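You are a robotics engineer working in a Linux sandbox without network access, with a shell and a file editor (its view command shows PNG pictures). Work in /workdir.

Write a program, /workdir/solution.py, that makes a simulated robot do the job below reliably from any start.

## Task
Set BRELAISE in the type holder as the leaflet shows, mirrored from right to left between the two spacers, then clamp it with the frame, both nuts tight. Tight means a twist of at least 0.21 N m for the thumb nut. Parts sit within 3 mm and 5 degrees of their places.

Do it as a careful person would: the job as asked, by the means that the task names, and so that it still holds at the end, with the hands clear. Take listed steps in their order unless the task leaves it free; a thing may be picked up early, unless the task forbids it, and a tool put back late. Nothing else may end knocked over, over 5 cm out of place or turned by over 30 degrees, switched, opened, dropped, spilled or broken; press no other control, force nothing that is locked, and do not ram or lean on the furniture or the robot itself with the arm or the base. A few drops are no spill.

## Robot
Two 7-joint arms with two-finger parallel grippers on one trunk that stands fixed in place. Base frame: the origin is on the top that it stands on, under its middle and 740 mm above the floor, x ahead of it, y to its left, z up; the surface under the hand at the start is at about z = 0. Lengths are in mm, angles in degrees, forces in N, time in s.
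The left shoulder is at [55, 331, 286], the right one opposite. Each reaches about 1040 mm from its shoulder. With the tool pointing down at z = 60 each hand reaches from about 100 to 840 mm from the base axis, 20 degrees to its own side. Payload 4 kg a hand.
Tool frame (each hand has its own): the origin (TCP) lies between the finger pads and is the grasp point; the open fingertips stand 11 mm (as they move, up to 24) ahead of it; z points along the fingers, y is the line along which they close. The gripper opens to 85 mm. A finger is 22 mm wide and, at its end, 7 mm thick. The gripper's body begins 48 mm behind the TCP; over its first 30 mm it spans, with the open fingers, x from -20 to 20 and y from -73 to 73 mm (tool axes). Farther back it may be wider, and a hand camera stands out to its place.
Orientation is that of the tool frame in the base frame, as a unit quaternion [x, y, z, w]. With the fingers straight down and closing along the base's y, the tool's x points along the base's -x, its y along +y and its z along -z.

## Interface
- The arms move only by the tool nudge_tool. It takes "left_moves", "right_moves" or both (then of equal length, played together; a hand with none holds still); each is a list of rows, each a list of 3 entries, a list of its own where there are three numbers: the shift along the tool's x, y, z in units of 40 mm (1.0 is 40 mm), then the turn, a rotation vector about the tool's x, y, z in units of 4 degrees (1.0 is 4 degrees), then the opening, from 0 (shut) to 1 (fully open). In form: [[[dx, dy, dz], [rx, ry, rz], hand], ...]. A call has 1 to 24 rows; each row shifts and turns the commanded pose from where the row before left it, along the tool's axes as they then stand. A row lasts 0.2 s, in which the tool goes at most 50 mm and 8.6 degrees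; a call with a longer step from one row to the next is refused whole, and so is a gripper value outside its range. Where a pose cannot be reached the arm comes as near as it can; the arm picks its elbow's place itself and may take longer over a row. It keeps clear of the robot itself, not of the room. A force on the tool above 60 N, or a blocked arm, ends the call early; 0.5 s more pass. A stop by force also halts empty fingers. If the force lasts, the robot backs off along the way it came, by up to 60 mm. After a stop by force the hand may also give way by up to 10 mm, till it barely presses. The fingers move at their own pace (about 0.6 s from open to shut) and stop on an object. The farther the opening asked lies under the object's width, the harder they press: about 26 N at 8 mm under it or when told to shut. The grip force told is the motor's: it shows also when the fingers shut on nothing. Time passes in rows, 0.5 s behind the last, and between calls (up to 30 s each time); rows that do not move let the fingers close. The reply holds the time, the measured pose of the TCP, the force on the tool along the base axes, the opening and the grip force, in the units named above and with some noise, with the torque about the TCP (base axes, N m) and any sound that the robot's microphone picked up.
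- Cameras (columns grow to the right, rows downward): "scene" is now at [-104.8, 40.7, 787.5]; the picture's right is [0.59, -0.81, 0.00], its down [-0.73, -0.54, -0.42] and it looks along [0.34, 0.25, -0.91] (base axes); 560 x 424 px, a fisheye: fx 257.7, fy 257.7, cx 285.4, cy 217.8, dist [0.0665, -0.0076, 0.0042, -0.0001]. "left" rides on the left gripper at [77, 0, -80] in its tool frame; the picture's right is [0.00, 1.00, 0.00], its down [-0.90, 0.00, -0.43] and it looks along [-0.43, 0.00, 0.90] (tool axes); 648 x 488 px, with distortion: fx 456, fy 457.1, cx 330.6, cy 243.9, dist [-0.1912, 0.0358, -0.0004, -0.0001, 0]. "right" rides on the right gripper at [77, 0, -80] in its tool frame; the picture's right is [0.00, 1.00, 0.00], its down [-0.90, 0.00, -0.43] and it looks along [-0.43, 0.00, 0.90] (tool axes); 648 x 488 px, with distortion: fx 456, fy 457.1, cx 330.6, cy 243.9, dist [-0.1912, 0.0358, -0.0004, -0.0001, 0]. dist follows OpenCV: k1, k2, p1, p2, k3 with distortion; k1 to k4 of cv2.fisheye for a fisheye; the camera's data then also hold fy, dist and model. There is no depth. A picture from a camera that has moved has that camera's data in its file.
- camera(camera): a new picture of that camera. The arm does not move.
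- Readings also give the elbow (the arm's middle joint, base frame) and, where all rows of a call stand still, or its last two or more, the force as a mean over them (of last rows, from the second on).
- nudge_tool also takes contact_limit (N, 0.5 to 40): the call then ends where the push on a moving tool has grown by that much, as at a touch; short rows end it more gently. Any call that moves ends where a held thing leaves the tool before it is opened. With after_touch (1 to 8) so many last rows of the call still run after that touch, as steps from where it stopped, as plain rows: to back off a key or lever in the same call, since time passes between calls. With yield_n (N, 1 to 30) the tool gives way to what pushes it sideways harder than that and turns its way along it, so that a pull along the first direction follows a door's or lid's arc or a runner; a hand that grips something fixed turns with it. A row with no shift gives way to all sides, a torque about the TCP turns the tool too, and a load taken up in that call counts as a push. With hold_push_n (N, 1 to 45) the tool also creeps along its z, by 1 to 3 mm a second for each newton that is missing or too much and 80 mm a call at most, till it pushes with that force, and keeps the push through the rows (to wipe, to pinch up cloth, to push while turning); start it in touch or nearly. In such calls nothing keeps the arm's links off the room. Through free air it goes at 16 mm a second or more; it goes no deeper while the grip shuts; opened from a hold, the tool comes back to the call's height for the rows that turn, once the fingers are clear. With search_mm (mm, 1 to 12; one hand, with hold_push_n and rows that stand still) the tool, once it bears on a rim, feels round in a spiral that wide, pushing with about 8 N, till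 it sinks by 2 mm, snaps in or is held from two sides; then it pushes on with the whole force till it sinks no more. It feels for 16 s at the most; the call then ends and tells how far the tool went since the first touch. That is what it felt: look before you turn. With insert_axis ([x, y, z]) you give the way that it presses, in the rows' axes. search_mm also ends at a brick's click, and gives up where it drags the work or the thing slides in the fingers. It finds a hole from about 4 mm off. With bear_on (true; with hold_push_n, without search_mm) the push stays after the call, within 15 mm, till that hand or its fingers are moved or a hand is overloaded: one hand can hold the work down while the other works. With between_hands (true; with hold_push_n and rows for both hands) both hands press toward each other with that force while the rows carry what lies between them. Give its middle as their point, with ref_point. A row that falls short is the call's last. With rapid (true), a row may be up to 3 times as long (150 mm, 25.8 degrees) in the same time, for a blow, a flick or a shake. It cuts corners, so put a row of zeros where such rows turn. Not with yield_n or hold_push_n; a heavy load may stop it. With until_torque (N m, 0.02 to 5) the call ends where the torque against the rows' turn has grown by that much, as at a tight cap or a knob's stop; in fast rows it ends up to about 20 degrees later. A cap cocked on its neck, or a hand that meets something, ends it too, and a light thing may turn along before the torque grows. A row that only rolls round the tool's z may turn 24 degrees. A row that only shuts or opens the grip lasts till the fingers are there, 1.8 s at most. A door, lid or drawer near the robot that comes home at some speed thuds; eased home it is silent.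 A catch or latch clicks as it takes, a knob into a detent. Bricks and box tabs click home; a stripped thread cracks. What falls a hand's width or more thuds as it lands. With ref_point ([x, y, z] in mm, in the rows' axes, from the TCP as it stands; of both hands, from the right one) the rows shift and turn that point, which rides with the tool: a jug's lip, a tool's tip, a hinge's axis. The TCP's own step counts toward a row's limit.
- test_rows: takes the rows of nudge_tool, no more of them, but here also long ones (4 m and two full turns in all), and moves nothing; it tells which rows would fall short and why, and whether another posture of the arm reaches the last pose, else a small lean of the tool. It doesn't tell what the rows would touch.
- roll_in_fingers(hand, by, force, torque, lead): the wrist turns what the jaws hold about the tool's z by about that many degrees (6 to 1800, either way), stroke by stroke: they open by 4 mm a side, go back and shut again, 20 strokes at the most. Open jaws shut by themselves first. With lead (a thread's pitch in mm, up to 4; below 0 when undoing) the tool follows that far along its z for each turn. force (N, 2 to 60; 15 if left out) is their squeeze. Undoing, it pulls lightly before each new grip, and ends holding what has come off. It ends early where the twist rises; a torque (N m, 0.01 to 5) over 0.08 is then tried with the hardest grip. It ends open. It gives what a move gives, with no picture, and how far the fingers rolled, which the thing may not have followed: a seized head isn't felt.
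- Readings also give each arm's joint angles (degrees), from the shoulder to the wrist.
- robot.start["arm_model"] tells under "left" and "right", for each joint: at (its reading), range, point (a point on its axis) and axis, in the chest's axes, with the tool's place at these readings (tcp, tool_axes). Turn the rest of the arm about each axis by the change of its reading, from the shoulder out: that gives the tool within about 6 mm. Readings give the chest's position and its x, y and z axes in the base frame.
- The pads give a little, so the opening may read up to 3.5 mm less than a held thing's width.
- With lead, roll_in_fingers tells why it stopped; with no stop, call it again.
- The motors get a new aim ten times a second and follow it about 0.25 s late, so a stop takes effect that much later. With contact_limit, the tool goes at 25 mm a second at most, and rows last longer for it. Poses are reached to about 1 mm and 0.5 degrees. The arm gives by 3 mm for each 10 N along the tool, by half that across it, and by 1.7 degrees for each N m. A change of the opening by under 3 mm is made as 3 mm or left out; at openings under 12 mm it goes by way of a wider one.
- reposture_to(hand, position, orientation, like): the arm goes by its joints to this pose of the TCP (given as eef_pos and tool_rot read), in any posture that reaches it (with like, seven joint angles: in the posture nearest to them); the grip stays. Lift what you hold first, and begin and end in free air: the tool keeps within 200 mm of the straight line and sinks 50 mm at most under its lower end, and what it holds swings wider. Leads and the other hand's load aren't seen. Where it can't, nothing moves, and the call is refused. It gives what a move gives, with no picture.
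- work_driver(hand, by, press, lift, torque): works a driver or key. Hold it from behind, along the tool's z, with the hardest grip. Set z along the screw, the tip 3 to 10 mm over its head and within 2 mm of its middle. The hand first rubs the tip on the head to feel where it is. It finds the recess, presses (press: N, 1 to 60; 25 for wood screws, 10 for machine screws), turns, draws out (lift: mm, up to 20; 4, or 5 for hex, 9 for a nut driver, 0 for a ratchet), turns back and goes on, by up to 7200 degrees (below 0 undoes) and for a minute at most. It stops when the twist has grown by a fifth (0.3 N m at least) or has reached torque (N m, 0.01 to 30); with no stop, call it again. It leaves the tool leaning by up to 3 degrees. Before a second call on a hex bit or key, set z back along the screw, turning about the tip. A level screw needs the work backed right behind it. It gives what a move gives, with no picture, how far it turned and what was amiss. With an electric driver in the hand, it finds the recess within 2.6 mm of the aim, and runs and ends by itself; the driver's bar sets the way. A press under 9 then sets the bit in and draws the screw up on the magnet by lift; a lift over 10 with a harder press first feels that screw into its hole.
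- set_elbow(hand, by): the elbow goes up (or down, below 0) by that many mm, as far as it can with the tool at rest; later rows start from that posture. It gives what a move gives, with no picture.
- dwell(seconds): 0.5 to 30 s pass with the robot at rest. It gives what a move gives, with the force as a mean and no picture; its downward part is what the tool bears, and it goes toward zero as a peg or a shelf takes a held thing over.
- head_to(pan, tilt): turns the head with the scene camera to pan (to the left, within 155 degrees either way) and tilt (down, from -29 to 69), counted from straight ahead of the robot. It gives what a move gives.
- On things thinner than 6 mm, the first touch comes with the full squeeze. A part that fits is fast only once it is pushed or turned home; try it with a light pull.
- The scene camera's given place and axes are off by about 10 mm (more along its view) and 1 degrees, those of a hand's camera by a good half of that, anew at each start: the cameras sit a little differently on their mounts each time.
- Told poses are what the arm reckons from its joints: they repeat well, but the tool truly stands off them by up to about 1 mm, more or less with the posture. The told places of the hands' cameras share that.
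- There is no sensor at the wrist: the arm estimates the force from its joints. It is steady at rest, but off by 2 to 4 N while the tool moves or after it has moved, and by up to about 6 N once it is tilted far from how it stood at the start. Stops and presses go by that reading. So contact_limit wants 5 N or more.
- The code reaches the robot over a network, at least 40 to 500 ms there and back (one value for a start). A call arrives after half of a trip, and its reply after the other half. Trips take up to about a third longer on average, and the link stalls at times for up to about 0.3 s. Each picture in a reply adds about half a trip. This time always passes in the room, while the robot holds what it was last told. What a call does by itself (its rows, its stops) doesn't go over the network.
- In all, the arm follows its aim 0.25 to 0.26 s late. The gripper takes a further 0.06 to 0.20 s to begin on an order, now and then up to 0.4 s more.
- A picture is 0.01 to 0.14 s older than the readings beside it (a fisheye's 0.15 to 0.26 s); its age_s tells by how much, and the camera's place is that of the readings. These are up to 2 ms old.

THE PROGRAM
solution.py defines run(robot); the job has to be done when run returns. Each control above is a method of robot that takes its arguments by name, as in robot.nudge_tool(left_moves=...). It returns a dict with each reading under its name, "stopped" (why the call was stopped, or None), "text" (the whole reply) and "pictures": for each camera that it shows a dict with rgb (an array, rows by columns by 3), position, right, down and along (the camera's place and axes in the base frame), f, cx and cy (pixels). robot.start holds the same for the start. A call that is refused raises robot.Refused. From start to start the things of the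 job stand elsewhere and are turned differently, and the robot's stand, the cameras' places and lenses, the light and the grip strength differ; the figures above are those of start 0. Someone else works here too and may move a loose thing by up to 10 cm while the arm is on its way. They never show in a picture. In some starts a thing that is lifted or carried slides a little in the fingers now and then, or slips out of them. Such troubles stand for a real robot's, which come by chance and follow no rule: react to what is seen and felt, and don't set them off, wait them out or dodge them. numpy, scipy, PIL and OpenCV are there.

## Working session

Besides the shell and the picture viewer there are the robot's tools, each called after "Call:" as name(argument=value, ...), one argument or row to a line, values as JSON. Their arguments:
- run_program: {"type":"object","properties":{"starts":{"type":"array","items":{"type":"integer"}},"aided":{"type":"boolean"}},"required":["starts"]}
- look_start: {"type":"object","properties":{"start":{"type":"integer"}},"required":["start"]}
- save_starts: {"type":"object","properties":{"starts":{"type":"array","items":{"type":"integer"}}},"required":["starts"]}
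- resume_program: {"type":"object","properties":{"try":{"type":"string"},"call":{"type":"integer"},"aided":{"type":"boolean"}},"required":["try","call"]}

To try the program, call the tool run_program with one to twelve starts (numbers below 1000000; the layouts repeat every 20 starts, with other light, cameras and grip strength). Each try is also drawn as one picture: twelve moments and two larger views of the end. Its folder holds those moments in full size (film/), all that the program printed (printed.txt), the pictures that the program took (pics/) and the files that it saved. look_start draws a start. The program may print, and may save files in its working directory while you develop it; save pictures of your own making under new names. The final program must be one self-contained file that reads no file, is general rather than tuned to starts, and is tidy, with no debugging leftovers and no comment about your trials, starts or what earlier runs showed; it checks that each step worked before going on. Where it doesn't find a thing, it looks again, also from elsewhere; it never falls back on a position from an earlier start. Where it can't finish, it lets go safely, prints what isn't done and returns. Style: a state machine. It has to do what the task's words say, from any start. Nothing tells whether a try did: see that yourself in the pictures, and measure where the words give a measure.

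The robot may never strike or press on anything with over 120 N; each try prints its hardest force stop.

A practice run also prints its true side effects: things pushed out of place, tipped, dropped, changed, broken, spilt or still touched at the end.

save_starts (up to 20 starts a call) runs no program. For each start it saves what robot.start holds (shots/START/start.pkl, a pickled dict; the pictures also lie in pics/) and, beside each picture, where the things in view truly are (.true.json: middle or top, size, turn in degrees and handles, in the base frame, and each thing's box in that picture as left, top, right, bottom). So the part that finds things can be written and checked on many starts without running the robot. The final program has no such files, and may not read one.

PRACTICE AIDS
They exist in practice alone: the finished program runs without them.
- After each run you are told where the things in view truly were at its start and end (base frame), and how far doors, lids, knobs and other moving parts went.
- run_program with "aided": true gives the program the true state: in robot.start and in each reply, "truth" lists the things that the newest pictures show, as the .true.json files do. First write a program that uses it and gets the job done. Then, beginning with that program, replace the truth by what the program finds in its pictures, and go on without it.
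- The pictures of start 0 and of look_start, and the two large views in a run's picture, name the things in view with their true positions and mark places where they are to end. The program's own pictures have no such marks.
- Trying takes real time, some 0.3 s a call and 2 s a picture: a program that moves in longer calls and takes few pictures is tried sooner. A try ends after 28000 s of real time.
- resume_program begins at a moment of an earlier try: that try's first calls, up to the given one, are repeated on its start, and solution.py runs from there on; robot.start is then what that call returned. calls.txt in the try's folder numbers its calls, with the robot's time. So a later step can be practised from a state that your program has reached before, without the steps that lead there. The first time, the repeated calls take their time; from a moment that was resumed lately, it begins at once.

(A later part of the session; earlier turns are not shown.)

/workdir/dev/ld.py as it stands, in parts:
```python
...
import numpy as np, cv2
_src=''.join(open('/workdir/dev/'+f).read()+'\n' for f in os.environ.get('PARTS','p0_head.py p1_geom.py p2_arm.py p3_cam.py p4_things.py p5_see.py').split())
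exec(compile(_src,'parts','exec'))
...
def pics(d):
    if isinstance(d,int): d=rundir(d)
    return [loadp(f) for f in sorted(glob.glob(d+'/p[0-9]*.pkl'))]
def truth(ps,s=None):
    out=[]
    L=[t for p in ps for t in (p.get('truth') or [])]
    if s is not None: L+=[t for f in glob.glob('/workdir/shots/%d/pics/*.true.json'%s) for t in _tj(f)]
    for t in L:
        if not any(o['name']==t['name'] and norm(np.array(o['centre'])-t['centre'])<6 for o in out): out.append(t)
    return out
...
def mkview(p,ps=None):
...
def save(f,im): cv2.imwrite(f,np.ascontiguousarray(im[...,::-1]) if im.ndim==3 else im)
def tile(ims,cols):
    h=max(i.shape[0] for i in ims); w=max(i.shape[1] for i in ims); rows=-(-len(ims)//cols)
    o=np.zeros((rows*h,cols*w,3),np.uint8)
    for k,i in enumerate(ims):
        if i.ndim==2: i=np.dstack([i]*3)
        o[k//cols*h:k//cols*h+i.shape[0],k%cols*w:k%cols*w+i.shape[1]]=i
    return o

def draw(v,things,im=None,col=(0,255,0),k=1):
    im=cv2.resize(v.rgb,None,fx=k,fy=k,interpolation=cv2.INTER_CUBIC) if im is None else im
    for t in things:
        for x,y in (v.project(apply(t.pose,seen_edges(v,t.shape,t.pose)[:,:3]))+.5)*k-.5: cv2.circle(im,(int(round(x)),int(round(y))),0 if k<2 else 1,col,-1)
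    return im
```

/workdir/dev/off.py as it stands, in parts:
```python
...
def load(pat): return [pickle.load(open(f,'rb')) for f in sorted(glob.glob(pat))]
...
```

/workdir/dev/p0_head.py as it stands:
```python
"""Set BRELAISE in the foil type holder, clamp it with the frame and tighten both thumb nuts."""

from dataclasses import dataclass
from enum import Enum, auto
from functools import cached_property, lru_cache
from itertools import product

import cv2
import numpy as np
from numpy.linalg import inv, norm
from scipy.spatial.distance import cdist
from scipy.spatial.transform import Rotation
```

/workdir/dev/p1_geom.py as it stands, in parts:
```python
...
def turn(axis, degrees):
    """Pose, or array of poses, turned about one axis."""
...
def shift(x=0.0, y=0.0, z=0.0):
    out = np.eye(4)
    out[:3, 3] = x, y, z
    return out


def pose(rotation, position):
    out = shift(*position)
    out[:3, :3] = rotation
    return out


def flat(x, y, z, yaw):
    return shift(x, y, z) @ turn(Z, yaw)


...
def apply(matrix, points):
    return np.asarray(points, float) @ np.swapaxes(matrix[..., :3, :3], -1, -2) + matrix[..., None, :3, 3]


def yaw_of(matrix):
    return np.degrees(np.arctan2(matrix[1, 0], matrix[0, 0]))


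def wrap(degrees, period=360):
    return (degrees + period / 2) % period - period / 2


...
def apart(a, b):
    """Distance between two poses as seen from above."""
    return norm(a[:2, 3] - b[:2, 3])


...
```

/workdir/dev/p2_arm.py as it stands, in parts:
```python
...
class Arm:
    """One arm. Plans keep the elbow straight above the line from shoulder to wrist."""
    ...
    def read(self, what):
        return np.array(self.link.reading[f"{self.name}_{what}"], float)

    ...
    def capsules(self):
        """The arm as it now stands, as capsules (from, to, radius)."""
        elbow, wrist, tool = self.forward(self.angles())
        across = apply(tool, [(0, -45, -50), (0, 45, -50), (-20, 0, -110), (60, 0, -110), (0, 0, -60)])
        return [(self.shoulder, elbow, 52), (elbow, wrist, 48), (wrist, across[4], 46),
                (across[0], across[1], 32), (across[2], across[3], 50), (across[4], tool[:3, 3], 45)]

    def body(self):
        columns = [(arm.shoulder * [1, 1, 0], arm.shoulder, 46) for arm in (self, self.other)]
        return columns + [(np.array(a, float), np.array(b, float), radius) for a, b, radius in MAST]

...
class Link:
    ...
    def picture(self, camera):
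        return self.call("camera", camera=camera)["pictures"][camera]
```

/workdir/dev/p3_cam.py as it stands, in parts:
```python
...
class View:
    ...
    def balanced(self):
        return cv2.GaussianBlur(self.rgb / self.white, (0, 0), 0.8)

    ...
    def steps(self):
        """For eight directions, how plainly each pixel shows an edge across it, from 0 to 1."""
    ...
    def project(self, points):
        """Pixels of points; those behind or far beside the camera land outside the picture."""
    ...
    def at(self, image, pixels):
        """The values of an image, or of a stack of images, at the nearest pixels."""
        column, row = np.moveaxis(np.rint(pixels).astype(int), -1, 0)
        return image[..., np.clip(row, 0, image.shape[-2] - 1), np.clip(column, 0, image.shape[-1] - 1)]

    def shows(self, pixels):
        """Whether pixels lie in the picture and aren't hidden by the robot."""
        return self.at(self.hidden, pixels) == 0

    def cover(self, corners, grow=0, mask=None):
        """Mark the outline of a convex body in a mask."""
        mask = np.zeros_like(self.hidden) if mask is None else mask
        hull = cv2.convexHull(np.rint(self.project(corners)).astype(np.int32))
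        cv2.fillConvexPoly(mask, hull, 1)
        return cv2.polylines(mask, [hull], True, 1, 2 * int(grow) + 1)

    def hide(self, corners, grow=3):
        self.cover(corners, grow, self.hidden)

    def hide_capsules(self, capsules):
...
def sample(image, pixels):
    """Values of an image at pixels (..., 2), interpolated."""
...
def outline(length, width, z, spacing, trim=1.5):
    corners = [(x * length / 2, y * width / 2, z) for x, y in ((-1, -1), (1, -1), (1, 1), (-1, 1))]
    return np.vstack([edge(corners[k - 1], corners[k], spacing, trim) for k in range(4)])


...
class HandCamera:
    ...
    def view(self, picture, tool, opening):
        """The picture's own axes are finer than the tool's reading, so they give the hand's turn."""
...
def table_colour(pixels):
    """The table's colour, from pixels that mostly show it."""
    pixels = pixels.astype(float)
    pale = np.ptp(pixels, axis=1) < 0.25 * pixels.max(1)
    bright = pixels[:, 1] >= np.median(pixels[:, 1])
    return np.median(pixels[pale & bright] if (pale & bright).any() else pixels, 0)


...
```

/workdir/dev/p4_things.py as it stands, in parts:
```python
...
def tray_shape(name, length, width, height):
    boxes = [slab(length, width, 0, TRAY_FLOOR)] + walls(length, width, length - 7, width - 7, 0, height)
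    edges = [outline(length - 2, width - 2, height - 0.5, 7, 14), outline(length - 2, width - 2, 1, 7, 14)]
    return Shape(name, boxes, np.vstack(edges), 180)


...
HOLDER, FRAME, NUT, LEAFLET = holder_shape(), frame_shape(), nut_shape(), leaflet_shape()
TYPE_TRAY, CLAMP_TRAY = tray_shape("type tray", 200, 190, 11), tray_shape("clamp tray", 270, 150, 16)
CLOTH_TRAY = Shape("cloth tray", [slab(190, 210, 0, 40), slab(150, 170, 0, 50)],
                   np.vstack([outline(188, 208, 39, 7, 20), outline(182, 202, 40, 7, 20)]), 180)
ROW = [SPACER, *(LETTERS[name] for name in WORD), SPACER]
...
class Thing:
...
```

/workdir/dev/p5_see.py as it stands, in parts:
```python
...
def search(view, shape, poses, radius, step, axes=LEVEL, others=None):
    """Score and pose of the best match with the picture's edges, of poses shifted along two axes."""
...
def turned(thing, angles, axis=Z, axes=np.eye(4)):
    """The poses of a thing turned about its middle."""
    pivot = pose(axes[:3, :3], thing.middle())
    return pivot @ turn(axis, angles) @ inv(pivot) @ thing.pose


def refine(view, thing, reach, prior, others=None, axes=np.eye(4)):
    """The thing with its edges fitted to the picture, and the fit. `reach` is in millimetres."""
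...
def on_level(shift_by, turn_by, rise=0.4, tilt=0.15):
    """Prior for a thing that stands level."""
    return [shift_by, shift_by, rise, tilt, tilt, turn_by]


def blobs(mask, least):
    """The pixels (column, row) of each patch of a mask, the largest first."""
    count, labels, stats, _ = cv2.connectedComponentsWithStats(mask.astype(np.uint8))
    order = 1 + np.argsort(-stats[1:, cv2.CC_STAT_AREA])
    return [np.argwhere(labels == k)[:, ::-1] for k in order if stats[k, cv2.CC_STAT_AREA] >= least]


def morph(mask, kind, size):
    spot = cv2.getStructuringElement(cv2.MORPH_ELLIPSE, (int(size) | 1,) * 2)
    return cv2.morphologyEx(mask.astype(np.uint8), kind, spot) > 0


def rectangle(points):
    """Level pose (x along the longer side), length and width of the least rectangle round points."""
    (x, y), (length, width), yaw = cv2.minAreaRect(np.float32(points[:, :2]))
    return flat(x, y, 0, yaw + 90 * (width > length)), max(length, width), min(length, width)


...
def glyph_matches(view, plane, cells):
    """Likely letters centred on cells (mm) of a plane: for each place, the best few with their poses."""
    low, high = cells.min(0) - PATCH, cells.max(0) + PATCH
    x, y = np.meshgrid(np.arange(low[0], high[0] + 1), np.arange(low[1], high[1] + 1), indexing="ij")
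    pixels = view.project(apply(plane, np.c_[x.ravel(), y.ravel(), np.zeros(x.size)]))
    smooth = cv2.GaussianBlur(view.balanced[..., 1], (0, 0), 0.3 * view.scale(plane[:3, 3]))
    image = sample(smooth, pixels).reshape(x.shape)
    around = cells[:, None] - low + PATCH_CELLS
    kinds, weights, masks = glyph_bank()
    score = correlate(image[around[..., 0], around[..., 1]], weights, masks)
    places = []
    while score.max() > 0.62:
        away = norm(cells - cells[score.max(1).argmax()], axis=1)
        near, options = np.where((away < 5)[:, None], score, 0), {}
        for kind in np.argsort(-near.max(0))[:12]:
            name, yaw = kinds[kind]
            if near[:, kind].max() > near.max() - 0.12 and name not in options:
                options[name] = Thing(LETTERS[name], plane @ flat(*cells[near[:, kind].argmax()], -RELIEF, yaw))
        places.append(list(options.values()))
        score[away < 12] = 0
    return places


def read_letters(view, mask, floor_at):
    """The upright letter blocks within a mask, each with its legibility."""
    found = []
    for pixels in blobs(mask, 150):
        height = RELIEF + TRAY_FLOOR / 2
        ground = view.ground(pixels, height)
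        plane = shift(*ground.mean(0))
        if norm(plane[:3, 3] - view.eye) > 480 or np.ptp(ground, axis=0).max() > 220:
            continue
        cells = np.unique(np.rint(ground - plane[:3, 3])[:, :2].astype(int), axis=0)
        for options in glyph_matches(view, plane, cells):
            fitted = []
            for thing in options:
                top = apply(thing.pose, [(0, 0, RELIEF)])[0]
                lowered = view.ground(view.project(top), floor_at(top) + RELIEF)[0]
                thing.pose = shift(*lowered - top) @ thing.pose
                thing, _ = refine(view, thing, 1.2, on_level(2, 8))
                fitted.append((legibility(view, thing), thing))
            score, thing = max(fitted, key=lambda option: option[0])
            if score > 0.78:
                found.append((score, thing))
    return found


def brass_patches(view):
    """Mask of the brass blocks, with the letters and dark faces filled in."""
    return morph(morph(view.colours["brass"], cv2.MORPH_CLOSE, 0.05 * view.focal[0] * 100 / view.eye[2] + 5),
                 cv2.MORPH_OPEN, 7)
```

```bash
cd /workdir/dev; python - <<'EOF'
s=open('p5_see.py').read()
s=s.replace('''np.where((away < 5)[:, None], score, 0), {}
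        for kind in np.argsort(-near.max(0))[:12]:
            name, yaw = kinds[kind]
            if near[:, kind].max() > near.max() - 0.12 and name not in options:''','''np.where((away < 8)[:, None], score, 0), {}
        for kind in np.argsort(-near.max(0))[:30]:
            name, yaw = kinds[kind]
            if near[:, kind].max() > near.max() - 0.2 and name not in options:''').replace("if score > 0.78:","if score > 0.82:")
s=s.rstrip('\n')+'''


def read_scene(view):
    """The table's outline and the large things on it, roughly, from the head's picture."""
    ground = np.array(list(product(range(-40, 620, 12), range(-420, 421, 12), [0])))
    pixels = view.project(ground)
    view.white = np.float32(table_colour(sample(view.rgb, pixels[view.shows(pixels)])))
    print_like = cv2.blur(np.minimum(view.steps.max(0) * 2, 1), (25, 25)) > 0.5
    paper = (cv2.blur(view.balanced[..., 0], (25, 25)) > 0.75) & print_like
    best = (0.1, None)
    for x, y in product(range(400, 720, 70), range(-700, 701, 70)):
        if view.at(paper, view.project([x - 25, y, 130])):
            poses = [flat(x, y, 0, yaw) for yaw in range(-126, -53, 6)]
            rough = Thing(LEAFLET, search(view, LEAFLET, poses, 52, 10)[1])
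            score, where = search(view, LEAFLET, turned(rough, range(-4, 5, 2)), 12, 4)
            best = max(best, (score, Thing(LEAFLET, where)), key=lambda option: option[0])
    found = []
    if best[1]:
        found.append(refine(view, best[1], 8, on_level(15, 3, 8, 0.7))[0])
        found[0].pose = flat(*found[0].pose[:2, 3], 0, yaw_of(found[0].pose))
        view.hide(apply(found[0].pose, LEAFLET.edges[:, :3]), 2)
    colours = {name: mask & (view.hidden == 0) for name, mask in view.colours.items()}
    bare = morph(colours["table"] | colours["mat"], cv2.MORPH_OPEN, 7)
    top = np.vstack([view.ground(patch, 0) for patch in blobs(bare, 300)
                     if (np.abs(view.ground(patch, 0) - [300, 0, 0]) < [300, 450, 1]).all(1).any()])
    table = cv2.convexHull(np.float32(top[:, :2]))[:, 0]
    on_table = view.cover(np.c_[table, 0 * table[:, 0]], 4) > 0

    def largest(colour, height, least):
        patches = blobs(morph(colours[colour] & on_table, cv2.MORPH_CLOSE, 5), least)
        return [rectangle(view.ground(patch, height)) for patch in patches]

    def match(shape, around, radius, angles):
        rough = Thing(shape, search(view, shape, around @ turn(Z, angles), radius, 5)[1])
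        return search(view, shape, turned(rough, range(-4, 5, 2)), 6, 2)

    holders = [match(HOLDER, flat(*where[:2, 3], 0, yaw_of(where) + side) @ shift(y=-85), 20, range(-18, 19, 6))
               for where, length, _ in largest("orange", 22, 25) if 40 < length < 100 for side in (-90, 90)]
    if holders:
        found.append(Thing(HOLDER, max(holders, key=lambda option: option[0])[1]))
    for where, length, width in largest("pink", 25, 150)[:1]:
        found.append(Thing(CLOTH_TRAY, match(CLOTH_TRAY, where, 220 - width, range(0, 180, 6))[1]))
    frames = largest("red", 22, 60)[:1]
    for where, length, width in largest("blue", 8, 400)[:2]:
        options = {shape: match(shape, where, 25 + max(190 - length, 140 - width, 0), range(0, 180, 6))
                   for shape in (TYPE_TRAY, CLAMP_TRAY)}
        shape = CLAMP_TRAY if any(apart(frame, where) < 110 for frame, *_ in frames) else \\
            max(options, key=lambda shape: options[shape][0])
        found.append(Thing(shape, options[shape][1]))
    return table, found


'''
open('p5_see.py','w').write(s)
s=open('ld.py').read()
s+='''
class FakeLink:
    def __init__(s,reading): s.reading=reading
_ST={}
def arms_at(p,s):
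    if s not in _ST: _ST[s]=pickle.load(open('/workdir/shots/%d/start.pkl'%(s%20),'rb'))
    link=FakeLink(_ST[s]); A={h:Arm(link,h) for h in ('left','right')}; A['left'].other=A['right']; A['right'].other=A['left']; link.reading=p['reading']
    for a in A.values(): a.aim=a.pose()
    return A
'''
open('ld.py','w').write(s)
EOF
cat > /tmp/t2.py <<'EOF'
from ld import *
import time
out=[]
NM={'leaflet':'foil type leaflet','holder':'type holder','cloth tray':'face cloth tray','type tray':'brass type tray','clamp tray':'type clamp tray'}
for s in range(20):
    ps=pics(s); T={t['name']:t for t in truth(ps,s)}; v=mkview(ps[0]); A=arms_at(ps[0],s); t0=time.time()
    v.hide_capsules(A['left'].body()+A['left'].capsules()+A['right'].capsules())
    table,F=read_scene(v); line='%d %.1fs '%(s,time.time()-t0)
    for f in F:
        t=T.get(NM[f.shape.name]); c=f.pose@shift(y=40) if f.shape is HOLDER else f.pose
        line+=' %s'%f.shape.name[:5]+(str((c[:2,3]-t['centre'][:2]).round().astype(int))+'%d'%wrap(yaw_of(c)-t['yaw'],f.shape.period) if t else '?')
    print(line)
    im=draw(v,F); cv2.polylines(im,[np.int32(v.project(np.c_[table,0*table[:,0]]))],True,(255,0,0)); out.append(im[90:380,40:520])
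save('/tmp/a.png',tile(out,4))
EOF
python - < /tmp/t2.py;python - < /tmp/t1.py | tail
```

```text
0 1.2s  leafl[ 10 -13]-1 holde[ 11 -17]0 cloth[   5 -829]82 clamp[ 7 -8]-5 type [ 25 -24]-5
1 1.1s  leafl[-2 10]0 holde[11  6]0 cloth? type [14 11]-4 clamp[ 9 78]85
2 1.0s  leafl[4 0]0 holde[11 -9]-1 cloth? type [11 -5]-3 clamp[12 -4]-4
3 1.0s  leafl[ 0 -8]0 holde[  4 -16]0 cloth[ 11 -25]88 type [  4 -17]-3 clamp[  6 -11]-3
4 0.9s  leafl[-23   4]0 holde[-16  -3]-2 cloth? type [-14  -5]-3 clamp[-18  14]-4
5 1.1s  leafl[4 7]0 holde[15  0]1 cloth? type [21  4]-5 clamp[18 -2]-4
6 1.1s  leafl[16 24]1 holde[ 8 18]1 cloth? type [ 6 20]-3 clamp[15 21]-3
7 1.0s  leafl[-3 25]1 holde[-3 19]0 cloth? type [-2 18]-4 clamp[-2 23]-3
8 1.2s  leafl[ 8 -9]0 holde[  5 -13]0 cloth[ 2 -5]1 type [ 3 -7]-3 clamp[ 10 -15]-4
9 1.0s  leafl[-20  23]1 holde[-20  16]3 cloth? type [-22  15]-3 clamp[-15  16]-4
10 1.0s  leafl[  3 -18]-2 holde[  5 -13]0 cloth? type [ 3 -6]-4 clamp[51 36]29
11 1.2s  leafl[  6 -13]0 holde[ 12 -12]1 cloth[40 11]88 type [17 -2]-3 clamp[ 11 -16]-5
12 1.1s  leafl[-1 -2]-3 holde[-6  3]0 cloth[ -58 -812]-88 clamp[-9 -5]-4 type [-1 16]-4
13 1.1s  leafl[3 6]1 holde[12  0]1 cloth[22 -6]89 type [5 2]-4 clamp[7 3]-4
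14 0.7s  leafl[-23  17]0 holde[-20   9]1 cloth? type [-23   7]-4 clamp[27 71]30
15 1.1s  leafl[19 36]1 holde[19 27]0 cloth[11 30]3 type [13 28]-3 clamp[21 32]-3
16 0.9s  leafl[-10 -12]0 holde[ -5 -16]0 cloth? type [ -6 -20]-3 clamp[ -6 -16]-3
17 1.1s  leafl[12 -8]0 holde[25 -9]-1 cloth? type [ 21 -11]-3 clamp[ 25 -17]-3
18 1.0s  leafl[-10  23]1 holde[-13  10]1 cloth? type [-21   9]-3 clamp[-7 16]-2
19 1.2s  leafl[ 6 13]1 holde[3 6]0 cloth[ 6 20]-86 type [-3 12]-2 clamp[8 4]-2
MISS 1 0019_left.pkl letter l block 322
BAD 2 0025_left.pkl L letter t block 0.86 [ 0.28 -4.95] -179.4 [179.28 103.05   3.98]
MISS 5 0020_left.pkl letter l block 325
MISS 19 0017_left.pkl letter l block 333
BAD 19 0022_left.pkl L letter t block 0.89 [ 0.55 -4.81] -179.0 [179.55 303.19   3.85]
449 [-0.18  0.12  0.06  0.96] [0.62 0.61 0.68 0.01] [0.88 0.91 0.94 0.97] 0.35015471039748775
```

```bash
cd /workdir/dev; python - <<'EOF'
s=open('p4_things.py').read()
s=s.replace("[outline(length - 2, width - 2, height - 0.5, 7, 14), outline(length - 2, width - 2, 1, 7, 14)]","[outline(length, width, height - 1, 7, 14), outline(length, width, 1, 7, 14)]")
s=s.replace("outline(188, 208, 39, 7, 20), outline(182, 202, 40, 7, 20)","outline(190, 210, 39, 7, 20), outline(180, 200, 40, 7, 20)")
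open('p4_things.py','w').write(s)
EOF
python - < /tmp/t2.py; cp /tmp/a.png /tmp/b.png; cat > /tmp/t3.py <<'EOF'
from ld import *
out=[]
for s,f,c in ((1,'0019',(306,107)),(2,'0025',(179,108)),(5,'0020',None),(19,'0017',(240,308)),(19,'0022',(179,308))):
    ps=pics(s); p=[p for p in ps if f in p['file']][0]; v=mkview(p,ps)
    if c is None: c=[t for t in truth(ps) if 'letter l' in t['name']][0]['centre'][:2]
    x,y=v.project([*c,20]).astype(int)
    for im in (v.rgb,np.uint8(brass_patches(v))*255): out.append(cv2.resize(cv2.getRectSubPix(im,(80,80),(int(x),int(y))),None,fx=3,fy=3,interpolation=cv2.INTER_CUBIC))
save('/tmp/a.png',tile(out,6))
EOF
python - < /tmp/t3.py
```

```text
0 1.6s  leafl[ 10 -13]-1 holde[ 11 -17]0 cloth[   6 -831]82 clamp[  5 -10]-1 type [ 13 -19]-3
1 1.2s  leafl[-2 10]0 holde[11  6]0 cloth? type [17 13]0 clamp[ 33 140]1
2 1.0s  leafl[4 0]0 holde[11 -9]-1 cloth? type [16 -2]0 clamp[12 -4]0
3 1.2s  leafl[ 0 -8]0 holde[  4 -16]0 cloth[  6 -20]2 type [  9 -14]-1 clamp[ 4 -9]0
4 0.9s  leafl[-23   4]0 holde[-16  -3]-2 cloth? type [-9 -4]0 clamp[-16   4]0
5 1.1s  leafl[4 7]0 holde[15  0]1 cloth? type [21  2]2 clamp[18  1]5
6 1.3s  leafl[16 24]1 holde[ 8 18]1 cloth? type [13 22]-89 clamp[12 23]0
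7 1.1s  leafl[-3 25]1 holde[-3 19]0 cloth? type [ 3 18]0 clamp[29 23]2
8 1.0s  leafl[ 8 -9]0 holde[  5 -13]0 cloth[ 4 -5]1 type [ 3 -5]2 clamp[ 10 -10]1
9 1.2s  leafl[-20  23]1 holde[-20  16]3 cloth? type [-19  22]0 clamp[-18  18]1
10 1.1s  leafl[  3 -18]-2 holde[  5 -13]0 cloth? type [ 5 -4]1 clamp[50 44]87
11 1.4s  leafl[  6 -13]0 holde[ 12 -12]1 cloth[40 13]88 type [17  3]0 clamp[ 10 -13]0
12 1.5s  leafl[-1 -2]-3 holde[-6  3]0 cloth[ -58 -807]-88 clamp[-12  -2]0 type [-8  9]-88
13 1.2s  leafl[3 6]1 holde[12  0]1 cloth[22 -6]89 type [10  4]-2 clamp[7 3]1
14 0.9s  leafl[-23  17]0 holde[-20   9]1 cloth? type [-20   9]0 clamp[67 77]-89
15 1.2s  leafl[19 36]1 holde[19 27]0 cloth[15 28]3 type [18 28]0 clamp[21 32]0
16 1.1s  leafl[-10 -12]0 holde[ -5 -16]0 cloth? type [  4 -13]-89 clamp[ -3 -15]2
17 1.1s  leafl[12 -8]0 holde[25 -9]-1 cloth? type [ 28 -13]0 clamp[51 -7]2
18 1.1s  leafl[-10  23]1 holde[-13  10]1 cloth? type [-18  12]2 clamp[-5 16]1
19 1.3s  leafl[ 6 13]1 holde[3 6]0 cloth[ 8 24]-86 type [-2 14]-2 clamp[6 7]1
```

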